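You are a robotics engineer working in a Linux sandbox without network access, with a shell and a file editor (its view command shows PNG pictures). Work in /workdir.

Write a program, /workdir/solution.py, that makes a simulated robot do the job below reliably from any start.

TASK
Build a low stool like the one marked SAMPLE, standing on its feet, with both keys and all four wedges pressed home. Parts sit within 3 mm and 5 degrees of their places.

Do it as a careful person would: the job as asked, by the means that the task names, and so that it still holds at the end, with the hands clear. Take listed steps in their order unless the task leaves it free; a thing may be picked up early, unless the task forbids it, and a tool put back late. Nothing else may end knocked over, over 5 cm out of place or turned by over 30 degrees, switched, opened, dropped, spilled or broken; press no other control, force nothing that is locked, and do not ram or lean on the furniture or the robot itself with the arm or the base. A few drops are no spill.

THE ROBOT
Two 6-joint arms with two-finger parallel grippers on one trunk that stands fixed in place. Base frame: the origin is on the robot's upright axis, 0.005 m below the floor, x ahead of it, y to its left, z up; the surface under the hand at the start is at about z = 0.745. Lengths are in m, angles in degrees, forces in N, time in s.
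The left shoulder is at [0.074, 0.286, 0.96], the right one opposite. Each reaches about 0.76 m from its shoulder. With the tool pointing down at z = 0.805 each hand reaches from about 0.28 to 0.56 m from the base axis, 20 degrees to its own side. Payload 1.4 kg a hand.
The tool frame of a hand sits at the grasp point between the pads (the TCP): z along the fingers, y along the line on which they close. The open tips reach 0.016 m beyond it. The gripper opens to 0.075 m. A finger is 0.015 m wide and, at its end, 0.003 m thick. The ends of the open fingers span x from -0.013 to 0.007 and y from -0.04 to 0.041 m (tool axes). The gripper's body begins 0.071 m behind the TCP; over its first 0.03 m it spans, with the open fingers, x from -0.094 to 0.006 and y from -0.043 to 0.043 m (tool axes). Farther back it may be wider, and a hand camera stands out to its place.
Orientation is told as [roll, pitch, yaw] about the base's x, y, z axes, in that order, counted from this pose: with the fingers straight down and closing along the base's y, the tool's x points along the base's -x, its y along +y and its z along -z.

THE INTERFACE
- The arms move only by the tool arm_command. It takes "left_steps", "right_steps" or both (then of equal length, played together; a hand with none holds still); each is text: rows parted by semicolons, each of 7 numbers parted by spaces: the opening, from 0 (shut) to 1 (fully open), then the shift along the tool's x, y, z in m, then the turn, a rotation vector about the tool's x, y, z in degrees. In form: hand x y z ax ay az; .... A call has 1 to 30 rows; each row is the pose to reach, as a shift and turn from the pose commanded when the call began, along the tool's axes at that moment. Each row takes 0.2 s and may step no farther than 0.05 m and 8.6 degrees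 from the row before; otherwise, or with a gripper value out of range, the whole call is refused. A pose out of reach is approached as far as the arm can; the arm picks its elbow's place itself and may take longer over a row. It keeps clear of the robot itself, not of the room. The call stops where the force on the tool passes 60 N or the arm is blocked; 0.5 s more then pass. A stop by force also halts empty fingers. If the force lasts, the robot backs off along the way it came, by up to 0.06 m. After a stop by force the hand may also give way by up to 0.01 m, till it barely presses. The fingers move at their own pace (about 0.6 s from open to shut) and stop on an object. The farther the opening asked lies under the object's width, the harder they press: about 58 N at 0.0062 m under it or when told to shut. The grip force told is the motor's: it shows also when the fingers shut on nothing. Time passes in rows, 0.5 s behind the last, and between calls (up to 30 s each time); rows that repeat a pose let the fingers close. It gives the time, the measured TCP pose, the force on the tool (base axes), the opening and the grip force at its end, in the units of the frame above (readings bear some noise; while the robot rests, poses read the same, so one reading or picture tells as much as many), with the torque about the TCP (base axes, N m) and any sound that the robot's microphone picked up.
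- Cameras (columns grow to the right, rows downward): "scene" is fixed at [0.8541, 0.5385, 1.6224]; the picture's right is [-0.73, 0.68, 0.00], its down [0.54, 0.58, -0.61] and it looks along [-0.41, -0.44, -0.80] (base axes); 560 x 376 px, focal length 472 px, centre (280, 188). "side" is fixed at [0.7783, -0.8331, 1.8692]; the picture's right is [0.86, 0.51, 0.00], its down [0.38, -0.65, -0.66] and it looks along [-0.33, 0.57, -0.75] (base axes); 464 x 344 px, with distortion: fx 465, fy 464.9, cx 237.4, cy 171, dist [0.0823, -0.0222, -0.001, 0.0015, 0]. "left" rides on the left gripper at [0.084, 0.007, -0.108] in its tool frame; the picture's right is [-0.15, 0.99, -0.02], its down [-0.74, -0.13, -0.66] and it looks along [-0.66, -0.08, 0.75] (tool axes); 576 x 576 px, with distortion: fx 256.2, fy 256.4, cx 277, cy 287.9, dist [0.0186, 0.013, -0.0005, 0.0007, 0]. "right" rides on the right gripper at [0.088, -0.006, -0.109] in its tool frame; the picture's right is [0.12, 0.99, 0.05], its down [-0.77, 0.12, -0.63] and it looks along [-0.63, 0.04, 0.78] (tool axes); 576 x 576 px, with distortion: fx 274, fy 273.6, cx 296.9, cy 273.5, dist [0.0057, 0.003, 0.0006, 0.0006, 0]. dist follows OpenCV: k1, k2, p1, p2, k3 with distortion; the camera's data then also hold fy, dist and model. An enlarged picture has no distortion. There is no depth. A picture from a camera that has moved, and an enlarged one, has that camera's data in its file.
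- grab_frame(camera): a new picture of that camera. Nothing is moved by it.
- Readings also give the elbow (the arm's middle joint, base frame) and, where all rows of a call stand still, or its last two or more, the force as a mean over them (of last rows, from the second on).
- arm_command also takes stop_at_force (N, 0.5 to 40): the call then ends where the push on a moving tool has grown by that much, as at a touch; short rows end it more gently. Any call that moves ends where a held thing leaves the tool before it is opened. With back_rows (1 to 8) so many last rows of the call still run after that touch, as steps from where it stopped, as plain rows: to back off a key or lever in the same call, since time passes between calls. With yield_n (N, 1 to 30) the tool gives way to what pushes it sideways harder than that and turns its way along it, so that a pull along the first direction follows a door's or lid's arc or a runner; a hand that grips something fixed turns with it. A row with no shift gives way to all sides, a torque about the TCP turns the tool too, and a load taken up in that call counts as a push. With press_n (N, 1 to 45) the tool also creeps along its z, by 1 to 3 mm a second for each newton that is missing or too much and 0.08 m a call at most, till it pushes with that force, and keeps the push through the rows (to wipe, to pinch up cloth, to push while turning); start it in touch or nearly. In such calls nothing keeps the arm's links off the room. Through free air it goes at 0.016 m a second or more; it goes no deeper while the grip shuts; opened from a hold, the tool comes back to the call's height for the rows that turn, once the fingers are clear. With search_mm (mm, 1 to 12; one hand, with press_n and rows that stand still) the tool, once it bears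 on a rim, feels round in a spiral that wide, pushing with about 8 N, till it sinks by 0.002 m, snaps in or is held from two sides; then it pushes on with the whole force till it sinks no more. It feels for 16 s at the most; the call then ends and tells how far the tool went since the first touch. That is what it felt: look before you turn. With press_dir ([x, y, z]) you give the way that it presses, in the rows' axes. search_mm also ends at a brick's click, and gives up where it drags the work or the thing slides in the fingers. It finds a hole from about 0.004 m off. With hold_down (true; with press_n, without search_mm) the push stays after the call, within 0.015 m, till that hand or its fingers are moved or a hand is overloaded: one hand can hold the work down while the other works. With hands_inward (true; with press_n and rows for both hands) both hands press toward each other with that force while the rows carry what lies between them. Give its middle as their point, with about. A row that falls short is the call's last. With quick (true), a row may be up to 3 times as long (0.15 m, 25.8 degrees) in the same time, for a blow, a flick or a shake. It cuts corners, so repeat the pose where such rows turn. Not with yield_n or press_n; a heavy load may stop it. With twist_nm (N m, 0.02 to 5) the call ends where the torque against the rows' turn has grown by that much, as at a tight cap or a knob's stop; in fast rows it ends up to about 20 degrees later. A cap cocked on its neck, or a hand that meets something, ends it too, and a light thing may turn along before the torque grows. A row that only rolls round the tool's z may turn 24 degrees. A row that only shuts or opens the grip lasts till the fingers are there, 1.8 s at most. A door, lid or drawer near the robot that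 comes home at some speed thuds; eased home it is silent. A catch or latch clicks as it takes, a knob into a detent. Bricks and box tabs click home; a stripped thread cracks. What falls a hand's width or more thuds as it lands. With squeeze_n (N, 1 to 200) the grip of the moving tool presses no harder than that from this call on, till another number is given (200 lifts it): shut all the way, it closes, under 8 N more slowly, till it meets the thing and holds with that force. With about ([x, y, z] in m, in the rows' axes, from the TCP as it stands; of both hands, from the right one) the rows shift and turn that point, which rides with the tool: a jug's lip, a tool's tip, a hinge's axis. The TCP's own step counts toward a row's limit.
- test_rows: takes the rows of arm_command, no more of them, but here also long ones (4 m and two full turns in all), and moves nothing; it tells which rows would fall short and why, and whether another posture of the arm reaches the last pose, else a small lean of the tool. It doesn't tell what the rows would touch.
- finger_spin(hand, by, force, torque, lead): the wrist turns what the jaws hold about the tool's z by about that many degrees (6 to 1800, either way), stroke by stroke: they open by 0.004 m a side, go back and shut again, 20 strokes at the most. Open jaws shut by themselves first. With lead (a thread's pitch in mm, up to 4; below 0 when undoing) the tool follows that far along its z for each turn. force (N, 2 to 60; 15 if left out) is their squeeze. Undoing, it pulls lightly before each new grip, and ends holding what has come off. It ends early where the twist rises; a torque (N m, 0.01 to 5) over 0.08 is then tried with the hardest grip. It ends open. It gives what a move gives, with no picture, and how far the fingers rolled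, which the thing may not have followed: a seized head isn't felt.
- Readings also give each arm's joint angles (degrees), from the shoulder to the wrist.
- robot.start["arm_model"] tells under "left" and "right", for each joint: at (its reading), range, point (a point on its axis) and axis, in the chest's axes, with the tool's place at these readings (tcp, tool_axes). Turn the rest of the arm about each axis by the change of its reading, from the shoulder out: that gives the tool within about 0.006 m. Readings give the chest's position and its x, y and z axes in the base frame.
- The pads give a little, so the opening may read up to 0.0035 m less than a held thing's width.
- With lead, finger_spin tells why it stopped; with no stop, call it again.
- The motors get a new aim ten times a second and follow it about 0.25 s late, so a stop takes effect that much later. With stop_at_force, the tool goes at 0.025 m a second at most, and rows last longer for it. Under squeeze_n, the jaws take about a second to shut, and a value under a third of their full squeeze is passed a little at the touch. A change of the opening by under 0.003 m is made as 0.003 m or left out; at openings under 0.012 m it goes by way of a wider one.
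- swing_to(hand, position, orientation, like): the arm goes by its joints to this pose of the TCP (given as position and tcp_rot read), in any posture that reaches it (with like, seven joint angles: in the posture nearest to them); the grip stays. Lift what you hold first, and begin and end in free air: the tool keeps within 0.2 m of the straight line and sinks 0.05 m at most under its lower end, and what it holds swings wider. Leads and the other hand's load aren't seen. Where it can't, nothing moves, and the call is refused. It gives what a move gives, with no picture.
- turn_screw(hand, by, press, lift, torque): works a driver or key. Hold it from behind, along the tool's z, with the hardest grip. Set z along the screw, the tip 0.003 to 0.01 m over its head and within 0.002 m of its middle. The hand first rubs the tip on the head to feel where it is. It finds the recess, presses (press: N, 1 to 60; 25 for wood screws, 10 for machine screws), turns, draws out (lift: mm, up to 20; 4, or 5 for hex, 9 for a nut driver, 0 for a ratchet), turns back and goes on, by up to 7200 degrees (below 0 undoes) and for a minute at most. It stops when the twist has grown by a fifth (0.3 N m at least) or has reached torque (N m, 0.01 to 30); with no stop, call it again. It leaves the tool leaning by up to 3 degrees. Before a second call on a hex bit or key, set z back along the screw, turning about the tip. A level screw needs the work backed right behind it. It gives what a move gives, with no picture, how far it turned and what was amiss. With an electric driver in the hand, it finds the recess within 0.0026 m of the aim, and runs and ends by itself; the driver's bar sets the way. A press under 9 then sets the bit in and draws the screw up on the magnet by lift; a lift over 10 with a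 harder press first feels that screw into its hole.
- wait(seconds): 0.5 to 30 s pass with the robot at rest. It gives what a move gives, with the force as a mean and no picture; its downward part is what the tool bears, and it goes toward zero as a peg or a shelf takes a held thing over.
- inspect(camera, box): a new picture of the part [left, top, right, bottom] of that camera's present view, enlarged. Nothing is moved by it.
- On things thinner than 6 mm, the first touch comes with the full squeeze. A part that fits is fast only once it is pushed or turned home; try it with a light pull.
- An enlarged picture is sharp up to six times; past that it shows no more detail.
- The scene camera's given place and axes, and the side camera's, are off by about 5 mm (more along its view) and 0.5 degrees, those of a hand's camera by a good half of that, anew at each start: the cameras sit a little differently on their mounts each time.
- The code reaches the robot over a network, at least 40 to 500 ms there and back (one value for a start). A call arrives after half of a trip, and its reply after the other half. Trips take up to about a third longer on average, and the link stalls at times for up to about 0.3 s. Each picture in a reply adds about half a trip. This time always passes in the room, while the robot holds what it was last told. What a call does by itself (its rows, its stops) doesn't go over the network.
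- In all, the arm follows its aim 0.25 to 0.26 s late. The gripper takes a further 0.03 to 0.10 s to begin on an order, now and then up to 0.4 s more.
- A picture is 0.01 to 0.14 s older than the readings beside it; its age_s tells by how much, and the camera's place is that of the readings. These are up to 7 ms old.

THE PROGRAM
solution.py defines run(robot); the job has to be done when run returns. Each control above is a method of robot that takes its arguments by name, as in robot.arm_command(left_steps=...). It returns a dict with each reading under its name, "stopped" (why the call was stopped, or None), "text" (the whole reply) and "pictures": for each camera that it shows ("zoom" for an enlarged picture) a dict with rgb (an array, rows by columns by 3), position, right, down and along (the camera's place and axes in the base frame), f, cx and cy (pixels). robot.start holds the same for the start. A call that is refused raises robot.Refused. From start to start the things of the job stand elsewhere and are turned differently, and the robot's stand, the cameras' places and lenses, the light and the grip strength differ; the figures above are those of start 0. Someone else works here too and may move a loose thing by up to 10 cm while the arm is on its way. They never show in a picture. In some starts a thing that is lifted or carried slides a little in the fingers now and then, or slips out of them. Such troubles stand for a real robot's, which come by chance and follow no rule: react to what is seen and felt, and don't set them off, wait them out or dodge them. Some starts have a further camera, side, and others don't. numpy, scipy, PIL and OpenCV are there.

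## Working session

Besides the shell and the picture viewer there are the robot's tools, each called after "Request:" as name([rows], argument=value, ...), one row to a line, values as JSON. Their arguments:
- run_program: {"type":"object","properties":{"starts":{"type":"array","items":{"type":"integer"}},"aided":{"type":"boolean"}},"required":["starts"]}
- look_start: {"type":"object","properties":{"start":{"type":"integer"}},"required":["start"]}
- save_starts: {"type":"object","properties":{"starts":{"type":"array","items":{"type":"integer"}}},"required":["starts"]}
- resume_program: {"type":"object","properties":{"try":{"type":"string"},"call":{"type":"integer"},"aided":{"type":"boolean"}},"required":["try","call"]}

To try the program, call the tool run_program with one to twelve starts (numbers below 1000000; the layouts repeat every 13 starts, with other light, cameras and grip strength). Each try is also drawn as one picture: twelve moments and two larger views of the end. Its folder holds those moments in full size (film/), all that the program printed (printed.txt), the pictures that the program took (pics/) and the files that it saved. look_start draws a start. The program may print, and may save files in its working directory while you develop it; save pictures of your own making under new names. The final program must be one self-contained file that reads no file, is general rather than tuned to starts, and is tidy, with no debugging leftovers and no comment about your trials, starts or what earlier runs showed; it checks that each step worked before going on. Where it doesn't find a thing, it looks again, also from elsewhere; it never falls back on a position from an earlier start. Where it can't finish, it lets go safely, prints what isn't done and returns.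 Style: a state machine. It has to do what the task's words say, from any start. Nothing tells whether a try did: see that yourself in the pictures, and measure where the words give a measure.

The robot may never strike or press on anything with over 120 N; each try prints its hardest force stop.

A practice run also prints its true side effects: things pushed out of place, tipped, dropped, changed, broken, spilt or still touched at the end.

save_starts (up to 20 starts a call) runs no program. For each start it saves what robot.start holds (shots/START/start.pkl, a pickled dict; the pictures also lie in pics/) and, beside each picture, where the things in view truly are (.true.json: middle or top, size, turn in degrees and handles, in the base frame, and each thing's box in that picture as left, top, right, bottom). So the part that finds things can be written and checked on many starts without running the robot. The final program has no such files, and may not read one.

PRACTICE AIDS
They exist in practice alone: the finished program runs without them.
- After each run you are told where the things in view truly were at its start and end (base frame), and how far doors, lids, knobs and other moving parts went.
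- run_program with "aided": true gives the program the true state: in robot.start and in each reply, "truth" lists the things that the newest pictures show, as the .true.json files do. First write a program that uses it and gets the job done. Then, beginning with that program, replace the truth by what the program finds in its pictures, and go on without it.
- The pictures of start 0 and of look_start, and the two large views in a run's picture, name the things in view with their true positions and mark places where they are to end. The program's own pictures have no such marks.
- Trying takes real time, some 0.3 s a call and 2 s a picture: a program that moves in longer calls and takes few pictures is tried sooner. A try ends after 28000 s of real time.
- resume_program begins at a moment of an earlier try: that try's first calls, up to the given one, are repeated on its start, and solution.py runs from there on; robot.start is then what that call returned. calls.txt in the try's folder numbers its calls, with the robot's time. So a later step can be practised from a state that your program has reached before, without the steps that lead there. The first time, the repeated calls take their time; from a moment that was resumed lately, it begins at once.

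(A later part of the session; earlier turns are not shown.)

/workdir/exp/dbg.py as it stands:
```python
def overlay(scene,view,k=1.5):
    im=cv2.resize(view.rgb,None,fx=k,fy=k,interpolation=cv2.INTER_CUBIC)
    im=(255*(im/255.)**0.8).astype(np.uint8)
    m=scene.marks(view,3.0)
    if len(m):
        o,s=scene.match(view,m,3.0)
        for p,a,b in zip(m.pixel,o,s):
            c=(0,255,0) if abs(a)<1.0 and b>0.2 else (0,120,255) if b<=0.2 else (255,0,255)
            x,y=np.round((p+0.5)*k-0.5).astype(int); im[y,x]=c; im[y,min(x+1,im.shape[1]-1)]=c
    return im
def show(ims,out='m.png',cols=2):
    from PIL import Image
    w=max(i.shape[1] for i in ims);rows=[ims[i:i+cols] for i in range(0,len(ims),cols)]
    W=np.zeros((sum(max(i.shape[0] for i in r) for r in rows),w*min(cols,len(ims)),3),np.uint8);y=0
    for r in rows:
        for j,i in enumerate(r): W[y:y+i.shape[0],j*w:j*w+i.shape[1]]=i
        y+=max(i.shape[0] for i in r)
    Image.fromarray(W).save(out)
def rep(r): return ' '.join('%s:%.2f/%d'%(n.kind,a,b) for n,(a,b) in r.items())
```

```bash
cd /workdir && cat src/f_rig.py && cat exp/debug.py
```

```text
# ----------------------------------------------------------------------------
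# The robot as a whole: looking, and moving without touching what it shouldn't
# ----------------------------------------------------------------------------


TOUCH = 10.0  # an upward force beyond what the joints' friction makes up


class Setback(Exception):
    """A step didn't go as planned, perhaps because some thing isn't where it was; the job takes stock and tries again."""

    def __init__(self, text, thing=None):
        super().__init__(text)
        self.thing = thing


def straight(arm, A, B, step):
    """Joint angles along the straight way from one tool pose to another, or None if it leaves the reach."""
    count = int(max(distance(A, B), angle_between(A, B) * 0.004) / step) + 1
    poses = np.array([blend(A, B, t) for t in np.arange(1, count + 1) / count])
    return inverse(arm.hand, poses) if arm.leeway(poses).min() > -3 else None


def between(start, goal, step=0.015):
    """Evenly spaced joint angles from start to goal."""
    span = np.abs(goal - start) @ np.radians([0.55, 0.5, 0.4, 0.3, 0.25, 0.15])
    return np.linspace(start, goal, int(span / step) + 2)[1:]


def displaced(arm, q, shift):
    """Joint angles that shift the tool, leaning it outward if its reach calls for that."""
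    frames = joint_frames(arm.hand, q)
    axis = np.cross(unit((frames[-1, :3, 3] - frames[0, :3, 3]) * (1, 1, 0)), Z)
    for tilt in (0, 15, 30, 45):
        moved = pose(frames[-1, :3, 3] + shift, rot(axis, tilt) @ frames[-1, :3, :3])
        if arm.leeway(moved) > 2:
            return inverse(arm.hand, moved)
    return q


class Rig:
    def __init__(self, robot):
        self.robot = robot
        self.scene = Scene(0.96, 0.03)
        self.bench = self.scene.add(Node("bench", None, pose((0, 0, 0.74))), (0.001, 0.001, 10), 0.001)
        self.arms = {hand: Arm(robot, self.scene, hand) for hand in HANDS}
        self.cameras = {hand: arm.camera for hand, arm in self.arms.items()}
        for name, data in robot.start["pictures"].items():
            if name not in HANDS:
                self.cameras[name] = self.scene.add(Node(name, None, camera_pose(data)), (5, 5, 8), 0.5)
        self.fixed_cameras = [name for name in self.cameras if name not in HANDS]
        self.trunk = Solid(trunk_shape(), 1.0, np.eye(4))
        self.random = np.random.default_rng(1)
        self.heard = ""

    def free_arms(self):
        return [arm for arm in self.arms.values() if arm.load is None]

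    # -- looking -------------------------------------------------------------

    def picture(self, name, point=None, span=0.1):
        """A view from a camera; with a point, enlarged to show a span around it."""
        if point is None:
            data = self.robot.grab_frame(camera=name)["pictures"][name]
        else:
            lens = self.robot.start["pictures"][name]
            size = np.array(lens["rgb"].shape[1::-1])
            x, y, depth = apply(inv(self.cameras[name].world()), point)
            depth = max(depth, 0.03)
            half = size / 2 * np.clip(span * lens["f"] / depth / size.min(), 1 / 6, 0.95)
            middle = np.clip((lens["cx"] + lens["f"] * x / depth, lens["cy"] + lens["f"] * y / depth), half, size - half)
            corners = [int(v) for v in (*(middle - half), *(middle + half))]
            data = self.robot.inspect(camera=name, box=corners)["pictures"]["zoom"]
        if name in self.arms:
            self.arms[name].sense_picture(data)
        return View(data, self.cameras[name])

    def sees(self, name, point, span):
        """Whether a camera has a view of what lies round a point, with no arm in the way."""
        view = View(self.robot.start["pictures"][name], self.cameras[name])
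        around = point + span / 5 * np.vstack([np.eye(3), -np.eye(3)])
        local = apply(inv(view.camera.world()), around)
        pixels = view.project(local)
        return np.sum(view.inside(pixels, 5) & (local[:, 2] > 0.03) & (self.scene.cast(view, pixels)[0] > local[:, 2] - span / 2)) >= 2

    def vantages(self, point, span, count):
        """Free hands with poses above all things, from which they see round a point in directions far apart."""
        things, around = self.things(), point + span / 5 * np.vstack([np.eye(3), -np.eye(3)[:2], np.zeros(3)])
        options = []
        for arm in self.free_arms():
            draws = self.random.uniform((-0.3, -0.3, -180, -20), (0.3, 0.3, 180, 70), (1500, 4))
            tools = np.array([tool_pose((*point[:2] + (x, y), self.floor() + 0.22), yaw, tilt) for x, y, yaw, tilt in draws])
            for T in tools[arm.leeway(tools) > 8]:
                camera = T @ arm.camera.T
                sight = point - camera[:3, 3]
                if unit(sight) @ camera[:3, 2] > 0.8 and self.room(arm, [inverse(arm.hand, T)], FULL_OPENING, things)[0] > 0.015:
                    own = [Solid(shape, size, poses[0]) for (shape, size, poses), _ in arm.hand_bodies(T[None], FULL_OPENING)]
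                    depths = np.min([shape.cast(apply(inv(U), camera[:3, 3]) / size, (around - camera[:3, 3]) @ U[:3, :3] / size)[0]
                                     for shape, size, U in things + own], axis=0)
                    options.append((np.mean(depths > 0.95) - np.linalg.norm(sight), arm, T, unit(sight)))
        chosen = []
        while options and len(chosen) < count:
            chosen.append(max(options, key=lambda option: option[0] + min([np.linalg.norm(option[3] - other[3]) for other in chosen] + [0.8])))
        return [(arm, T) for _, arm, T, _ in chosen]

    def fit(self, views, suspects=(), loosen=None):
        """Fit the scene to some views; a suspect is taken to have moved only if that clearly suits them better."""
        scene = self.scene
        before, prior = scene.snapshot(), scene.cov.copy()
        report = scene.fit(views)
        for node in suspects:
            share, weight = report.get(node, (1, 0))
            if share < 0.93:
                after, cov = scene.snapshot(), scene.cov
                scene.restore(before)
                scene.cov = prior.copy()
                loosen(node)
                wider = scene.cov.copy()
                other = scene.fit(views)
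                if DEBUG: DEBUG.moved(self,node,report,other,after)
                if other.get(node, (0, 0))[0] > share + 0.04 + 1.5 / weight:
                    report, prior = other, wider
                else:
                    scene.restore(after)
                    scene.cov = cov
        for arm in self.arms.values():
            arm.locate(arm.q)
        return report

    # -- room ----------------------------------------------------------------

    def floor(self):
        return self.bench.T[2, 3]

    def things(self, without=()):
        """The solids of all things that no hand carries, but for some."""
        away = set(without) | {arm.tool for arm in self.arms.values()}
        return [self.scene.solid(node) for node in self.scene.nodes
                if node.shape is not None and node.stuff != "robot" and away.isdisjoint(node.chain())]

    def carried(self, arm):
        """The solids that ride with a hand, in its tool's axes."""
        return [self.scene.solid(node, inv(arm.tool.T) @ node.world()) for node in self.scene.nodes
                if node.tracked and arm.tool in node.chain()]

    def partner(self, arm):
        """The solids of the other arm and of what it carries."""
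        other = self.arms["left" if arm.hand == "right" else "right"]
        loads = [Solid(shape, size, other.tool.T @ T) for shape, size, T in self.carried(other)]
        return other.solids(other.joints(), other.width) + loads

    def room(self, arm, path, opening, obstacles, carried=(), limit=0.02):
        """The gap between an arm and the obstacles, the bench and the trunk at each of some joint angles."""
        result = np.full(len(path), limit)
        for body, extra in arm.bodies(path, opening, carried):
            others = obstacles if body.shape is arm.links[0].shape else obstacles + [self.trunk]
            gaps = np.minimum(clearances(body, others, limit + extra), heights(body) - self.floor())
            result = np.minimum(result, gaps - extra)
        return result

    def route(self, arm, goal):
        """Joint angles that lead an arm freely to a goal, or None."""
        hand, start = arm.hand, arm.joints()
        obstacles, carried = self.things() + self.partner(arm), self.carried(arm)
        opening = arm.gripped if arm.load else max(arm.width, arm.grip * FULL_OPENING)
        ends = [forward(hand, q) for q in (start, goal)]
        at_ends = self.room(arm, [start, goal], opening, obstacles, carried, 0.03)
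        if at_ends[1] < -0.003:
            return None

        def is_free(a, b, margin):
            path = between(a, b)
            for part in (path[2::5], path):
                tools = [forward(hand, q) for q in part]
                need = np.min([[gap - 0.002 + 0.15 * distance(T, end) for T in tools] for gap, end in zip(at_ends, ends)], axis=0)
                if len(part) and np.any(self.room(arm, part, opening, obstacles, carried, margin) < np.minimum(need, margin) - 1e-6):
                    return False
            return True

        for margin in (0.025, 0.012):
            for level in min(T[2, 3] for T in ends) + np.array([0, 0.04, 0.08, 0.12, 0.17, 0.22, 0.28]):
                stops = [displaced(arm, q, (level - T[2, 3]) * Z) for q, T in zip((start, goal), ends) if level > T[2, 3]]
                legs = sorted(itertools.pairwise([start, *stops, goal]), key=lambda leg: -np.abs(leg[1] - leg[0]).sum())
                if all(is_free(a, b, margin) for a, b in legs):
                    return stops + [goal]
            shifts = self.random.normal((0, 0, 0.07), (0.06, 0.06, 0.05), (24, 3))
            exits = [[far for far in (displaced(arm, q, shift) for shift in shifts) if is_free(q, far, margin)] or [q]
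                     for q in (start, goal)]
            for attempt in range(50):
                first, last = (self.random.choice(options) for options in exits)
                middle = (first + last) / 2 + (attempt > 20) * self.random.normal((0, -20, 5, 0, 0, 0), (15, 15, 20, 20, 10, 30))
                if leeway(middle) > 8 and is_free(first, middle, margin) and is_free(middle, last, margin):
                    return [first, middle, last, goal]
        return None

    # -- moving --------------------------------------------------------------

    def sense(self, reply):
        self.heard += str(reply.get("heard", ""))
        for arm in self.arms.values():
            arm.sense(reply)

    def play(self, plans, hold=0, **options):
        """Send each arm's rows, then hold the last ones; a stop on the way is a setback."""
        count = max(map(len, plans.values())) + hold
        for first in range(0, count, 30):
            span = range(first, min(first + 30, count))
            parts = {arm: [rows[min(i, len(rows) - 1)] for i in span] for arm, rows in plans.items()}
            reply = self.robot.arm_command(**{arm.hand + "_steps": arm.text(rows) for arm, rows in parts.items()}, **options)
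            self.sense(reply)
            for arm, rows in parts.items():
                arm.aim, arm.lean = (arm.q, 0 * arm.lean) if reply["stopped"] else rows[-1]
            if reply["stopped"]:
                raise Setback(reply["stopped"])

    def travel(self, arm, T):
        """Take a tool through free air to a pose."""
        goal, arm.way_out = inverse(arm.hand, T), None
        stops = self.route(arm, goal) if arm.leeway(T) > -1 else None
        if stops is None:
            raise Setback("no free way for the %s arm" % arm.hand)
        self.play({arm: arm.rows([q for stop in stops for q in (stop, stop)])}, 2)
        arm.trim(0.8)

    def line(self, arm, poses, step, leads=()):
        """Rows that take a tool straight through some poses."""
        legs = [straight(arm, A, B, step) for A, B in zip([arm.tool.T, *poses], poses)]
        if any(leg is None for leg in legs):
            raise Setback("a pose is beyond the %s arm's reach" % arm.hand)
        leads = itertools.pairwise([arm.lead, *(leads or np.zeros((len(legs), 6)))])
        return arm.rows(np.vstack(legs), np.vstack([np.linspace(*pair, len(leg) + 1)[1:] for pair, leg in zip(leads, legs)]))

    def glide(self, arm, *poses, step=0.012, leads=()):
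        self.play({arm: self.line(arm, poses, step, leads)}, 2)

    def glide_both(self, goals, step):
        """Move both tools straight to their poses, each with a lead, arriving together."""
        plans = {arm: self.line(arm, [T], step, [lead]) for arm, (T, lead) in goals.items()}
        count = max(map(len, plans.values()))
        self.play({arm: [rows[i * len(rows) // count] for i in range(count)] for arm, rows in plans.items()}, 2)

    def settle(self, arm, T, tolerance, points=None, tries=4):
        """In free air, repeat a move till the tool, or what it brings to some points, is within a tolerance."""
        points = np.atleast_2d(T[:3, 3] if points is None else points)
        for attempt in range(tries):
            if arm.force[2] > TOUCH:
                raise Setback("the %s hand bears on something" % arm.hand)
            arm.trim(1 / (attempt + 1.6))
            miss = np.linalg.norm(apply(arm.tool.T @ inv(T), points) - points, axis=1).max()
            if miss < tolerance and angle_between(arm.tool.T, T) < 0.8:
                return
            self.glide(arm, T)

    def sink(self, arm, point, level, limit, way=-Z):
        """Bear down step by step, to a height of the tool or up to a force; return the height and force last asked for."""
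        start, idle, force = arm.tool.T, arm.force[2], 0.0
        asked = start[2, 3], force
        for _ in range(20):
            left = arm.tool.T[2, 3] + force / FLEX - level
            if force > limit or left < 0.0005:
                break
            asked = arm.tool.T[2, 3] - np.clip(0.6 * left, 0.001, 0.005), force
            self.glide(arm, lifted(start, asked[0] - start[2, 3]), step=0.002, leads=[arm.yielding(force * way, point)])
            force = max(arm.force[2] - idle, 0.0)
            if DEBUG: print('      sink left %.1f force %s'%(1000*(arm.tool.T[2, 3]+force/FLEX-level),arm.force),'side',(arm.tool.T-start)[:2,3]*1000)
        return asked

    def press(self, arm, point, forces=(15, 25, 33, 40, 46, 52)):
        """Push straight down with one force after the other till something snaps home; tell whether it did."""
        start, self.heard = arm.tool.T, ""
        for force in forces:
            self.glide(arm, lifted(start, arm.tool.T[2, 3] - start[2, 3]), step=0.002, leads=[arm.yielding(-force * Z, point)])
            if DEBUG: print('      press %d force %s'%(force,arm.force),'moved',(arm.tool.T-start)[:3,3]*1000)
            if "snap" in self.heard or arm.force[2] > max(forces):
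                break
        return "snap" in self.heard

    def relax(self, *arms):
        """Take the load off some tools without moving them."""
        for rebound in (0.35, 0.0):
            self.play({arm: [(aim, 0 * arm.lean) for aim in np.linspace(arm.aim, arm.q + rebound * (arm.q - arm.aim), 5)[1:]]
                       for arm in arms}, 2)
        for arm in arms:
            arm.lead = np.zeros(6)

    def set_grip(self, arm, opening, hold=3):
        arm.grip = min(1.0, opening / FULL_OPENING)
        self.play({arm: [(arm.aim, arm.lean)]}, hold)


import pickle,time,copy
np.set_printoptions(precision=1,suppress=True,linewidth=190)
KIND={'stool foot':'foot','stool end':'end','stool stretcher':'stretcher','seat board':'board','tusk key':'key','tenon wedge':'wedge'}
import builtins
_log=[]
def print(*a,**k):
    if not _log: _log.append(open('log.txt','w',buffering=1))
    builtins.print(*a,**k,file=_log[0])
    if LOUD or (a and isinstance(a[0],str) and a[0].startswith(('!!','Not done','Done'))): builtins.print(*a,**k)
LOUD=False
class Spy:
    def __init__(s,robot): s._r=robot; s.start=robot.start; s.Refused=robot.Refused; s.truth=robot.start.get('truth'); s.n=0; s.t=0
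    def __getattr__(s,k):
        if k.startswith('__'): raise AttributeError(k)
        def f(**kw):
            r=getattr(s._r,k)(**kw); s.n+=1
            if r.get('truth'): s.truth=r['truth']
            if 'left_position' in r:
                with open('readings.txt','a') as f: f.write('%d %s rows %s '%(s.n,k,[(h[0],kw[h+'_steps'].count(';')+1) for h in HANDS if h+'_steps' in kw])+' '.join('%s p%s F%s w%.1f g%.0f'%(h[0],np.array(r[h+'_position'])*1000,np.array(r.get(h+'_mean force',r[h+'_ft_force'])),r[h+'_width']*1000,r[h+'_grasp_force']) for h in HANDS if h+'_steps' in kw)+'\n')
            if 'heard' in r['text'] and 'heard' not in r: print('KEYS',list(r))
            for l in r['text'].split('\n'):
                if not l.startswith(('time','left_','right_','chest','left joints','right joints','truth')) and 'left_position' in r and l.strip(): print('   >> [%d]'%s.n,l[:200])
            return r
        return f
class Debug:
    n=0; t0=time.time()
    def __gt__(s,o): return False
    def looked(s,hands,views,report,subjects):
        sc=hands.scene; robot=hands.rig.robot; out=[]
        for n in subjects:
            t='%s %.2f/%d'%(n.kind,*report.get(n,(0,0)))
            if robot.truth and n.shape:
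                c=apply(n.world(),n.shape.middle*sc.scale); ts=[x for x in robot.truth if KIND.get(x['name'])==n.kind]
                if ts:
                    x=min(ts,key=lambda x:np.linalg.norm(x['centre']-c)); t+=' e%s z%s t%s'%((c-x['centre'])*1000,np.round(1000*(x['foot_top_z'][0]-s.z0),1),x.get('tilt'))
            out.append(t)
        print('  look %d [%d] %s'%(s.n,robot.n,''.join(v.camera.kind[:2].replace('le','L').replace('ri','R').replace('sc','c').replace('si','s') for v in views)),' | '.join(out),s.inno,'  low:',rep({n:v for n,v in report.items() if v[0]<0.55 and v[1]>5 and n not in subjects}))
        show([np.pad(o,((0,576-o.shape[0]),(0,576-o.shape[1]),(0,0))) for o in (overlay(sc,v,1)[:576,:576] for v in views)],'look%03d.jpg'%s.n,min(3,len(views))); s.n+=1
    def moved(s,rig,node,a,b,after):
        sa,w=a[node]; sb=b.get(node,(0,0))[0]
        if sb>sa+0.04+1.5/w:
            D=inv(after[0][rig.scene.nodes.index(node)])@node.T
            print('   MOVED',node.kind,'in',node.parent.kind,'%.2f->%.2f/%d'%(sa,sb,w),D[:3,3]*1000,np.degrees(rotvec(D)))
    def plan(s,part,p):
        print(' PLAN',part.kind,p.arm.hand,'at',apply(p.grasp,PAD)*1000,'close','xyz'[np.abs(p.grasp[:3,1]).argmax()],'tilt',round(math.degrees(math.asin(np.clip(-p.grasp[2,0],-1,1)))),'to',p.way[-1][:3,3]*1000,round(yaw_of(p.way[-1])))
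    def setback(s,job,e):
        import traceback
        print('!! [%d]'%job.rig.robot.n,str(e)[:90],[f.name for f in traceback.extract_tb(e.__traceback__)][1:4],[a.load.kind for a in job.rig.arms.values() if a.load])
    def final(s,job):
        for sl in job.slots: print('   final',sl.kind,job.offset(sl.part,job.home(sl))*1000,np.degrees(rotvec(inv(job.home(sl))@sl.part.world())),sl.pushes,sl.driven)
    def state(s,job,state):
        robot=job.rig.robot
        print('STATE',state.__name__,'call',robot.n,'real %.0f cpu %.0f'%(time.time()-s.t0,time.process_time()),'scale %.3f floor %.1f'%(job.scene.scale,job.rig.floor()*1000))
        if state.__name__ in ('next_step','recover','search'): dump(job,state.__name__,'state_%03d.pkl'%robot.n)
def dump(job,name,path):
    class P(pickle.Pickler):
        def persistent_id(s,o):
            if isinstance(o,Spy): return ('robot',)
            for k,v in SHAPES.items():
                if o is v: return ('shape',k)
            if isinstance(o,type) and globals().get(o.__name__) is o and o.__module__==Job.__module__: return ('class',o.__name__)
        def reducer_override(s,o):
            if type(o).__module__==Job.__module__ and not isinstance(o,type):
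                if isinstance(o,tuple): return type(o),tuple(o)
                return object.__new__,(type(o),),o.__dict__
            return NotImplemented
    r=job.rig.robot
    start={k:v for k,v in r.start.items()}
    with open(path,'wb') as f: P(f).dump((job,name,r.n,Debug.n if 0 else DEBUG.n,DEBUG.z0,start))
def load(path,robot):
    class U(pickle.Unpickler):
        def persistent_load(s,p): return robot if p[0]=='robot' else SHAPES[p[1]] if p[0]=='shape' else globals()[p[1]]
    job,name,robot.n,DEBUG.n,DEBUG.z0,robot.start=U(open(path,'rb')).load()
    for sl in job.slots:
        if 'snapped' in sl.__dict__: sl.driven=sl.__dict__.pop('snapped'); sl.pushes=0
    return job,getattr(job,name)
DEBUG=Debug()
_fit=Rig.fit
def fit(self,views,*a,**k):
    sc=self.scene; v0=sc.values.copy(); P=sc.cov.copy(); cams={n:self.cameras[n].world() for n in HANDS}
    r=_fit(self,views,*a,**k); DEBUG.inno=''
    for n,arm in self.arms.items():
        if any(v.camera is arm.camera for v in views):
            H=np.zeros((6,len(P))); H[:,arm.tool.slot]=arm.tool.basis
            d=H@(sc.values-v0); DEBUG.inno+=' %s:chi%.0f/%.1fmm'%(n[0],d@np.linalg.solve(H@P@H.T,d),1000*np.linalg.norm(d[:3]))
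    return r
Rig.fit=fit
RESUME=None
_run=run
def run(robot):
    robot=Spy(robot); DEBUG.z0=robot.truth[0]['foot_top_z'][0] if robot.truth else 0.74
    if robot.truth and not RESUME: DEBUG.z0=[t for t in robot.truth if t['name']=='seat board'][0]['foot_top_z'][0]; print('true floor',DEBUG.z0,'scale',[t for t in robot.truth if t['name']=='seat board'][0]['size'][0]/.28)
    try:
        if RESUME:
            now=dict(robot.start)
            def miss(p):
                job,_=load(p,robot); return sum(np.abs(a.q-np.delete(np.array(now[h+'_joint angles']),2)).sum() for h,a in job.rig.arms.items())
            job,state=load(min(RESUME.split(),key=miss),robot); job.run(state)
        else: _run(robot)
    except Exception as e:
        import traceback; print(traceback.format_exc())
        print('!! CRASH [%d]'%robot.n,repr(e),[f.name for f in traceback.extract_tb(e.__traceback__)][2:])
```

```bash
cd /workdir && cat src/d_vision.py
```

```text
# ----------------------------------------------------------------------------
# Pictures and the scene estimate
# ----------------------------------------------------------------------------


def camera_pose(data):
    u, _, vt = np.linalg.svd(np.column_stack([data["right"], data["down"], data["along"]]))
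    return pose(data["position"], u @ vt)


def lookup(image, points):
    """Bilinear values of an image at an array of (column, row) points."""
    grid = points.reshape(len(points), -1, 2).astype(np.float32)
    values = [cv2.remap(image, part, None, cv2.INTER_LINEAR, borderMode=cv2.BORDER_REPLICATE)
              for part in np.array_split(grid, len(grid) // 30000 + 1)]
    return np.concatenate(values).reshape(points.shape[:-1] + image.shape[2:])


class View:
    """A picture without distortion, tied to the node of its camera."""

    def __init__(self, data, camera):
        self.camera = camera
        self.focal = np.array([data["f"], data.get("fy", data["f"])], float)
        self.centre = np.array([data["cx"], data["cy"]], float) - 0.5
        rgb = np.ascontiguousarray(data["rgb"])
        shown = np.full(rgb.shape[:2], 255, np.uint8)
        if data.get("dist") is not None:
            K = np.array([[self.focal[0], 0, self.centre[0]], [0, self.focal[1], self.centre[1]], [0, 0, 1]])
            rgb, shown = (cv2.undistort(image, K, np.asarray(data["dist"], float)) for image in (rgb, shown))
        self.border = cv2.distanceTransform(np.pad(shown[1:-1, 1:-1] // 255, 1), cv2.DIST_C, 3)
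        self.rgb = rgb
        self.size = np.array(rgb.shape[1::-1])
        red, green, blue = np.moveaxis(rgb.astype(np.float32), 2, 0)
        self.colour = np.dstack([(red + green + blue) / 3, 1.5 * (red - green), 0.7 * (green - blue)])
        # High on wood and low on the bench, whatever the exposure and the colour cast.
        self.wood = 3.0 * np.log((red + 25) / (green + 25)) + 0.6 * np.log(red + 25)
        self._slopes = {}

    def frozen(self):
        """The same picture, its camera staying where it is now."""
        view = copy.copy(self)
        view.camera, view._slopes = Node(self.camera.kind, None, self.camera.world()), {}
        return view

    def project(self, points):
        """Pixels of points given in the camera's own axes."""
        return self.centre + self.focal * points[..., :2] / np.maximum(points[..., 2:], 1e-3)

    def rays(self, pixels):
        return np.concatenate([(pixels - self.centre) / self.focal, np.ones(pixels.shape[:-1] + (1,))], -1)

    def inside(self, pixels, margin=0.0):
        column, row = np.moveaxis(np.clip(pixels, 0, self.size - 1).astype(int), -1, 0)
        return self.border[row, column] > margin

    def slopes(self, blur):
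        """Steps of woodiness and of brightness along columns and rows, at a blur in pixels."""
        if blur not in self._slopes:
            layers = cv2.GaussianBlur(np.dstack([self.wood, np.log(self.colour[..., 0] + 25)]), (0, 0), blur)
            steps = [cv2.Sobel(layers, cv2.CV_32F, dx, 1 - dx, ksize=3) * (2.5 * blur / 8) for dx in (1, 0)]
            self._slopes[blur] = np.dstack(steps)
        return self._slopes[blur]


class Node:
    """A frame in the scene, posed against its parent; with a shape, it is a thing whose place is known."""

    def __init__(self, kind, parent, T, shape=None, stuff=None):
        self.kind, self.parent, self.T, self.shape, self.stuff = kind, parent, T, shape, stuff
        self.slot, self.basis = None, np.eye(6)

    @property
    def tracked(self):
        return self.shape is not None and self.stuff != "robot"

    def world(self):
        return self.T if self.parent is None else self.parent.world() @ self.T

    def chain(self):
        return [self] + ([] if self.parent is None else self.parent.chain())


class Marks:
    """Points on the visible edges of things in one view, as arrays of equal length."""

    def __init__(self, **arrays):
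        self.__dict__.update(arrays)

    def __len__(self):
        return len(self.pixel)

    def __getitem__(self, which):
        return Marks(**{name: values[which] for name, values in self.__dict__.items()})


class Scene:
    """The poses of things, hands and cameras and the parts' scale, with their joint covariance."""

    def __init__(self, scale, scale_spread):
        self.nodes = []
        self.scale = scale
        self.values = np.zeros(1)
        self.cov = np.array([[scale_spread ** 2]])

    # -- bookkeeping ---------------------------------------------------------

    def reserve(self, spreads):
        """Add plain unknowns to the estimate and return their slots."""
        start = len(self.cov)
        self.cov = np.pad(self.cov, (0, len(spreads)))
        self.cov[start:, start:] = np.diag(np.square(spreads))
        self.values = np.pad(self.values, (0, len(spreads)))
        return np.arange(start, len(self.cov))

    def tie(self, slots, others, matrix):
        """Expect some unknowns to follow others linearly."""
        mixing = np.eye(len(self.cov))
        mixing[np.ix_(slots, others)] = matrix
        self.cov = mixing @ self.cov @ mixing.T

    @staticmethod
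    def spread(millimetres, degrees):
        return np.r_[np.broadcast_to(millimetres, 3) / 1000, np.radians(np.broadcast_to(degrees, 3))]

    def add(self, node, millimetres=None, degrees=None):
        if millimetres is not None:
            node.slot = self.reserve(self.spread(millimetres, degrees))
        self.nodes.append(node)
        return node

    def loosen(self, node, millimetres, degrees, axes=None):
        """Allow that a node has moved along and about its own axes, or those of some pose."""
        R = np.eye(3) if axes is None else node.world()[:3, :3].T @ axes[:3, :3]
        root = np.kron(np.eye(2), R) * self.spread(millimetres, degrees)
        self.cov[np.ix_(node.slot, node.slot)] += root @ root.T

    def reset(self, node, parent, T, millimetres, degrees, axes=None):
        """Forget what was known of a node and pose it afresh."""
        node.parent, node.T = parent, T
        self.cov[node.slot, :] = self.cov[:, node.slot] = 0
        self.loosen(node, millimetres, degrees, axes)

    def family(self, root):
        return [node for node in self.nodes if root in node.chain()]

    def size_of(self, node):
        return 1.0 if node.stuff == "robot" else self.scale

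    def solid(self, node, T=None):
        return Solid(node.shape, self.size_of(node), node.world() if T is None else T)

    def snapshot(self):
        return [node.T for node in self.nodes], self.scale, self.values

    def restore(self, base, step=None):
        poses, self.scale, self.values = base
        if step is not None:
            self.scale, self.values = self.scale + step[0], self.values + step
        for node, T in zip(self.nodes, poses):
            if step is not None and node.slot is not None:
                twist = node.basis @ step[node.slot]
                T = T @ pose(twist[:3], turned(twist[3:]))
            node.T = T

    def motion(self, node, points):
        """How points fixed to a node move in the world with each unknown."""
        result = np.zeros((len(points), 3, len(self.cov)))
        for link in node.chain():
            if link.slot is not None:
                T = link.world()
                swept = np.cross(T[:3, :3].T, (points - T[:3, 3])[:, None]).transpose(0, 2, 1)
                result[:, :, link.slot] = T[:3, :3] @ link.basis[:3] + swept @ link.basis[3:]
        return result

    def doubt(self, node, other, point=None):
        """The standard deviation, in metres, of a point of one node as seen from another."""
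        points = np.array([node.world()[:3, 3] if point is None else point])
        J = (self.motion(node, points) - self.motion(other, points))[0]
        return math.sqrt(max(np.linalg.eigvalsh(J @ self.cov @ J.T)[-1], 0.0))

    # -- what a view should show ---------------------------------------------

    def cast(self, view, pixels):
        """Depth, index of the thing (-1 for none) and surface normal behind each pixel."""
        camera = view.camera.world()
        rays = view.rays(pixels) @ camera[:3, :3].T
        lengths = np.linalg.norm(rays, axis=1)
        depth, owner = np.full(len(rays), np.inf), np.full(len(rays), -1)
        normal = np.tile(Z, (len(rays), 1))
        for index, node in enumerate(self.nodes):
            if node.shape is None:
                continue
            T, size = node.world(), self.size_of(node)
            offset = apply(T, node.shape.middle * size) - camera[:3, 3]
            reach = offset @ offset - (node.shape.radius * size) ** 2
            near = np.flatnonzero((rays @ offset / lengths > math.sqrt(max(reach, 0))) | (reach < 0))
            if len(near):
                t, n = node.shape.cast(apply(inv(T), camera[:3, 3]) / size, rays[near] @ T[:3, :3] / size)
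                first = t < depth[near]
                hit = near[first]
                depth[hit], owner[hit], normal[hit] = t[first], index, n[first] @ T[:3, :3].T
        return depth, owner, normal

    def marks(self, view, spacing=6.0):
        """Sample the edges that the view should show, with their response to the unknowns."""
        camera = view.camera.world()
        back = inv(camera)
        owner, edge, where, points, heading = [], [], [], [], []
        for index, node in enumerate(self.nodes):
            if not node.tracked:
                continue
            ends = apply(back @ node.world(), node.shape.edges * self.size_of(node))
            pixels = view.project(ends)
            lengths = np.linalg.norm(pixels[:, 1] - pixels[:, 0], axis=1)
            shown = np.all((pixels.max(1) > 0) & (pixels.min(1) < view.size), axis=1) & (ends[..., 2].max(1) > 0.03)
            counts = np.where(shown & (lengths > 3), np.clip(lengths / spacing, 1, 150), 0).astype(int)
            which = np.repeat(np.arange(len(ends)), counts)
            t = (np.arange(len(which)) - np.repeat(np.cumsum(counts) - counts, counts) + 0.5) / counts[which]
            owner.append(np.full(len(which), index))
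            edge.append(which)
            where.append(t)
            heading.append(ends[which, 1] - ends[which, 0])
            points.append(ends[which, 0] + t[:, None] * heading[-1])
        m = Marks(owner=np.concatenate(owner), edge=np.concatenate(edge), where=np.concatenate(where),
                  point=np.vstack(points), heading=np.vstack(heading), pixel=view.project(np.vstack(points)))
        m = m[view.inside(m.pixel, 5) & (m.point[:, 2] > 0.03)]
        m = m[self.cast(view, m.pixel)[0] > m.point[:, 2] - 0.0006]
        m.tangent = view.project(m.point + 1e-3 * m.heading) - m.pixel
        m.tangent /= np.linalg.norm(m.tangent, axis=1, keepdims=True)
        m.normal = m.tangent[:, ::-1] * (-1, 1)
        m = self._classify(view, m)
        world = apply(camera, m.point)
        lens = np.zeros((len(m), 2, 3))
        lens[:, 0, 0], lens[:, 1, 1] = view.focal[:, None] / m.point[:, 2]
        lens[:, :, 2] = -(m.pixel - view.centre) / m.point[:, 2:]
        moved = -self.motion(view.camera, world)
        for index in np.unique(m.owner):
            node, own = self.nodes[index], m.owner == index
            moved[own] += self.motion(node, world[own])
            moved[own, :, 0] = (world[own] - node.world()[:3, 3]) / self.scale
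        m.flow = lens @ camera[:3, :3].T @ moved
        m.across = np.einsum("ni,nij->nj", m.normal, m.flow)
        return m

    def _classify(self, view, m):
        """Keep the marks that part two unlike surfaces; say which side is wood or lit."""
        offsets = np.array([-2.5, -0.4, 0.4, 2.5])[:, None, None]
        depth, owner, normal = self.cast(view, (m.pixel + offsets * m.normal).reshape(-1, 2))
        depth, owner, normal = depth.reshape(4, -1), owner.reshape(4, -1), normal.reshape(4, -1, 3)
        stuff = np.array([node.stuff for node in self.nodes] + ["bench"], object)[owner]
        alike = (owner[:-1] == owner[1:]) & (np.sum(normal[:-1] * normal[1:], axis=2) > 0.9)
        steady = alike | ((owner[:-1] == owner[1:]) & (stuff[1:] == "robot"))
        jump = np.abs(np.minimum(depth[1], 9) - np.minimum(depth[2], 9)) > 0.004
        m.wood = (stuff[2] == "wood") * 1.0 - (stuff[1] == "wood")
        lit = normal[2, :, 2] - normal[1, :, 2]
        m.lit = np.where((stuff[1] == stuff[2]) & ~jump & (np.abs(lit) > 0.5), np.sign(lit), 0.0)
        m.clean = steady[0] & steady[2]
        masked = (stuff == "robot") & (depth < m.point[:, 2])
        return m[(~alike[1] | jump) & ~masked.any(0)]

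    # -- coarse search -------------------------------------------------------

    @staticmethod
    def _scores(view, m, shifts, blur):
        """How well each set of shifted marks lies on steps of the picture."""
        pixels = m.pixel + shifts
        slopes = lookup(view.slopes(blur), pixels)
        across = slopes[..., :2] * m.normal[:, :1] + slopes[..., 2:] * m.normal[:, 1:]
        along = slopes[..., :2] * m.tangent[:, :1] + slopes[..., 2:] * m.tangent[:, 1:]
        outline = across[..., 0] * m.wood
        outline = (outline - 0.5 * np.abs(along[..., 0])) / (np.abs(outline) + np.abs(along[..., 0]) + 0.35)
        crease = np.abs(across[..., 1]) * np.where(across[..., 1] * m.lit < 0, 0.4, 1.0)
        crease = 0.6 * (crease - 0.7 * np.abs(along[..., 1])) / (crease + np.abs(along[..., 1]) + 0.15)
        return np.sum(np.where(m.wood != 0, outline, crease) * view.inside(pixels), axis=1)

    def search(self, view, m, cov):
        """The step of the unknowns, within their covariance, that lays the marks best on the picture."""
        m = m[np.unique(np.linspace(0, len(m) - 1, 260).astype(int))]
        variances, axes = np.linalg.eigh(cov)
        root = axes * np.sqrt(np.maximum(variances, 0))
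        _, gains, modes = np.linalg.svd(m.across @ root / math.sqrt(len(m)), full_matrices=False)
        count = min(6, int(np.sum(gains > 0.5)))
        if count == 0 or gains[0] < 0.9:
            return np.zeros(len(cov))
        gains, basis = gains[:count], root @ modes[:count].T
        flow = (m.flow @ basis).reshape(-1, count).T.astype(np.float32)

        def rate(guesses, blur):
            shifts = (guesses.astype(np.float32) @ flow).reshape(len(guesses), -1, 2)
            return self._scores(view, m, shifts, blur) / len(m) - 0.003 * np.sum(guesses ** 2, axis=1)

        blur = 1.5
        while np.prod(2 * np.round(2.8 * gains / (1.3 * blur)) + 1) > 3000:
            blur *= 2
        reaches = np.round(2.8 * gains / (1.3 * blur)).astype(int)
        grid = np.array(list(itertools.product(*[range(-r, r + 1) for r in reaches])), float)
        order = np.argsort(-rate(grid * 1.3 * blur / gains, blur))
        seeds = []
        for cell in grid[order[:60]]:
            if len(seeds) < 4 and all(np.abs(cell - other).max() > 1 for other in seeds):
                seeds.append(cell)
        guesses = np.array(seeds + [np.zeros(count)]) * 1.3 * blur / gains
        moves = np.vstack([np.zeros(count), np.eye(count), -np.eye(count)]) / gains
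        while True:
            for stride in (0.8, 0.8, 0.8, 0.4, 0.4, 0.4):
                tried = guesses[:, None] + moves * stride * blur
                rates = rate(tried.reshape(-1, count), blur).reshape(len(guesses), -1)
                gain = np.maximum(rates - rates[:, :1], 0)
                merged = guesses + (gain / np.maximum(gain.max(1, keepdims=True), 1e-9)) @ moves * stride * blur
                tried = np.concatenate([tried, merged[:, None]], axis=1)
                rates = np.column_stack([rates, rate(merged, blur)])
                guesses = tried[np.arange(len(guesses)), rates.argmax(1)]
            if blur <= 1.5:
                return basis @ guesses[rates.max(1).argmax()]
            blur /= 2

    # -- fine fit ------------------------------------------------------------

    @staticmethod
    def match(view, m, reach):
        """For each mark, the offset of the likeliest step across it, and how marked that step is."""
        steps = np.arange(-reach - 1.5, reach + 1.6, 0.5)
        line = m.pixel[:, None] + steps[:, None] * m.normal[:, None]
        colour = np.mean([lookup(view.colour, line + k * m.tangent[:, None]) for k in (-2, -1, 0, 1, 2)], axis=0)
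        change = colour[:, 4:] + colour[:, 3:-1] - colour[:, 1:-3] - colour[:, :-4]
        steps = steps[2:-2]
        size = np.linalg.norm(change, axis=2)
        contrast = size / (colour[:, 2:-2, 0] + 30)
        woody = lookup(view.wood, line[:, 4:]) - lookup(view.wood, line[:, :-4])
        sense = np.where(woody * m.wood[:, None] < 0, 0.15, 1.0) * np.where(change[..., 0] * m.lit[:, None] < 0, 0.4, 1.0)
        peak = np.pad((size[:, 1:-1] >= size[:, :-2]) & (size[:, 1:-1] > size[:, 2:]), ((0, 0), (1, 1)))
        strength = peak * sense * contrast ** 2 / (contrast ** 2 + 0.2 ** 2)
        best = np.clip((strength * np.exp(-0.5 * (steps / (0.5 * reach)) ** 2)).argmax(1), 1, len(steps) - 2)
        rows = np.arange(len(m))
        before, at, after = (size[rows, best + k] for k in (-1, 0, 1))
        fraction = np.clip(0.5 * (before - after) / np.minimum(before - 2 * at + after, -1e-6), -0.5, 0.5)
        return steps[best] + 0.5 * fraction, strength[rows, best]

    def _weights(self, view, m, strength):
        """The information of each mark; marks along one edge share their errors."""
        _, line, counts = np.unique(m.owner * 1000 + m.edge, return_inverse=True, return_counts=True)
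        variance = 0.3 ** 2 + (0.00012 * view.focal[0] / m.point[:, 2]) ** 2
        return strength * np.where(m.clean, 1.0, 0.25) / variance / np.maximum(counts[line] / 3, 1)

    def _solve(self, views, base, step, reaches, skip=()):
        """Iterate the fit from a step; return the new step and the information gained."""
        for reach in reaches:
            self.restore(base, step)
            rows = []
            for view in views:
                m = self.marks(view)
                m = m[~np.isin(m.owner, skip)]
                if len(m):
                    offset, strength = self.match(view, m, reach)
                    rows.append((m.across, offset, self._weights(view, m, strength)))
            if not rows:
                return step, np.zeros_like(self.cov)
            J, offset, weight = (np.concatenate(column) for column in zip(*rows))
            target = offset + J @ step
            for width in (0.5 * reach, 0.35 * reach, 0.25 * reach):
                robust = weight / (1 + ((target - J @ step) / max(width, 0.7)) ** 2) ** 2
                information = J.T @ (J * robust[:, None])
                step = self.cov @ np.linalg.solve(np.eye(len(step)) + information @ self.cov, J.T @ (robust * target))
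        return step, information

    def agreement(self, views):
        """For each thing in view: the share of its marks that lie on a step, and their number."""
        tally = {}
        for view in views:
            m = self.marks(view)
            if len(m):
                offset, strength = self.match(view, m, 3.0)
                slack = np.maximum(1.0, 0.0003 * view.focal[0] / m.point[:, 2])
                good = (np.abs(offset) < slack) & (strength > 0.2)
                weight = np.where(m.wood != 0, 1.0, 0.4) * np.where(m.clean, 1.0, 0.4)
                for index in np.unique(m.owner):
                    own = m.owner == index
                    tally[index] = tally.get(index, 0) + np.array([weight[own] @ good[own], weight[own].sum()])
        return {self.nodes[index]: (good / total, total) for index, (good, total) in tally.items()}

    def fit(self, views):
        """Update the estimate from pictures taken at one moment; return the agreement of each thing."""
        base, step, cov = self.snapshot(), np.zeros(len(self.cov)), self.cov.copy()
        for view in views:
            step, cov = self._lock_on(view, base, step, cov)
        step, information = self._solve(views, base, step, (5.0, 3.0))
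        self.restore(base, step)
        report = self.agreement(views)
        doubted = [self.nodes.index(node) for node, (share, _) in report.items() if share < 0.45]
        if doubted:
            step, information = self._solve(views, base, step, (3.0,), doubted)
            self.restore(base, step)
        self.cov = self._narrowed(self.cov, information)
        return report

    def measure(self, view, root):
        """Update the estimate from one thing alone that already lies on its picture."""
        base, skip = self.snapshot(), [index for index, node in enumerate(self.nodes) if root not in node.chain()]
        step, information = self._solve([view], base, np.zeros(len(self.cov)), (3.0,), skip)
        self.restore(base, step)
        self.cov = self._narrowed(self.cov, information)

    def _lock_on(self, view, base, step, cov):
        """Search for all things together, then for one after the other, each narrowing the next search."""
        self.restore(base, step)
        m = self.marks(view)
        if len(m) < 8:
            return step, cov
        own = [node.slot for node in view.camera.chain() if node.slot is not None]
        shared = np.concatenate(own)
        camera_only = cov[:, shared] @ np.linalg.pinv(cov[np.ix_(shared, shared)], hermitian=True) @ cov[shared]
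        jump = self.search(view, m, camera_only)
        if jump.any():
            step = step + jump
            cov = self._narrowed(cov, m.across.T @ m.across / (len(m) * 4.0 ** 2 / 6))
            self.restore(base, step)
            m = self.marks(view)
        start = step
        things, counts = np.unique(m.owner, return_counts=True)
        for index in things[np.argsort(-counts)]:
            part = m[m.owner == index]
            part.pixel = part.pixel + part.flow @ (step - start)
            if len(part) < 6:
                continue
            jump = self.search(view, part, cov)
            if jump.any():
                if self._scores(view, part, (part.flow @ jump)[None], 1.5)[0] > 0.2 * len(part):
                    step = step + jump
                    cov = self._narrowed(cov, part.across.T @ part.across / (len(part) * 1.5 ** 2 / 6))
        return step, cov

    @staticmethod
    def _narrowed(cov, information):
        cov = cov @ np.linalg.inv(np.eye(len(cov)) + information @ cov)
        return (cov + cov.T) / 2
```

```bash
cd /workdir; cat off.py; cat ed.py; cat errs.py; ls runs | tail -30; grep -h '!!\|Not done\|Done' runs/039_start{9,10,11}/log.txt | head -80
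```

```text
"""offline helper: load the debug build and a state pickle"""
import os
os.environ['OMP_NUM_THREADS']=os.environ['OPENBLAS_NUM_THREADS']='1'
import sys,runpy,types
def env(path=None):
    src=''.join(open(f).read() for f in sorted(__import__('glob').glob('/workdir/src/?_*.py'))+['/workdir/exp/dbg.py','/workdir/exp/debug.py'])
    g={'__name__':'<run_path>'}; exec(compile(src,'solution.py','exec'),g); g['print']=print
    if path:
        class R: start={}; Refused=Exception
        spy=g['Spy'](R()); g['job'],g['state']=g['load'](path,spy)
    return g
def sub(path, old, new, count=1):
    path='/workdir/src/'+path if '/' not in path else path
    s=open(path).read(); assert old in s, (path, old[:80]); open(path,'w').write(s.replace(old,new,count))
def cut(path, start, stop, new):
    """replace from start up to (not including) stop"""
    path='/workdir/src/'+path if '/' not in path else path
    s=open(path).read(); a=s.index(start); b=s.index(stop,a) if stop else len(s)
    open(path,'w').write(s[:a]+new+s[b:])
import sys,re,numpy as np
for d in sys.argv[1:]:
    st=''
    for l in open('runs/%s/log.txt'%d):
        if l.startswith('STATE'): st=l.split()[1]
        m=re.match(r'   MOVED (\w+) in \w+ tool (\S+) \[(.*?)\] \[(.*?)\]',l)
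        if m and (np.abs(np.array(m[3].split(),float)).max()>2.5 or np.abs(np.array(m[4].split(),float)).max()>4): print(d[4:],st,' '.join(l.split()))
        if l.startswith('  look'):
            for m in re.finditer(r'(\w+) (\S+/\d+) e\[(.*?)\] z(\S+)',l):
                e=np.array(m[3].split(),float)
                if 4<np.linalg.norm(e)<30 and st!='inspect_stool': print(d[4:],st,'ERR',l.split()[1],m[0])
035_start0
035_start10
035_start11
035_start9
036_start0
036_start10
036_start11
036_start12
036_start5
036_start9
037_start0
037_start11
037_start9
038_start10
038_start12
039_start0
039_start1
039_start10
039_start11
039_start12
039_start2
039_start3
039_start4
039_start5
039_start6
039_start7
039_start9
040_start2
041_start12
042_start7
!! [76] stopped in row 6 (left hand): the held thing left the tool; the commanded pose is now the  ['clear_site', 'move', 'fetch'] ['foot']
!! lost foot [79]
!! found foot moved 19 turned 8 up [  0.  -0. 100.] low -0 [89]
!! [292] the key isn't where it should be ['start_pin', 'watch'] ['key']
!! [309] the stretcher isn't where it should be ['start_pin', 'carry', 'examine'] ['key']
Done: the stool is built.
!! [68] the foot isn't where it should be ['clear_site', 'move', 'fetch'] []
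!! lost foot [72]
!! found foot moved 68 turned 1 up [  0.   0. 100.] low -0 [79]
Done: the stool is built.
!! [52] the foot isn't where it should be ['clear_site', 'move', 'fetch'] []
!! lost foot [56]
!! found foot moved 64 turned 1 up [ -0.  -0. 100.] low -0 [63]
!! [735] the wedge doesn't go into its hole ['start_pin'] ['wedge']
Done: the stool is built.
```

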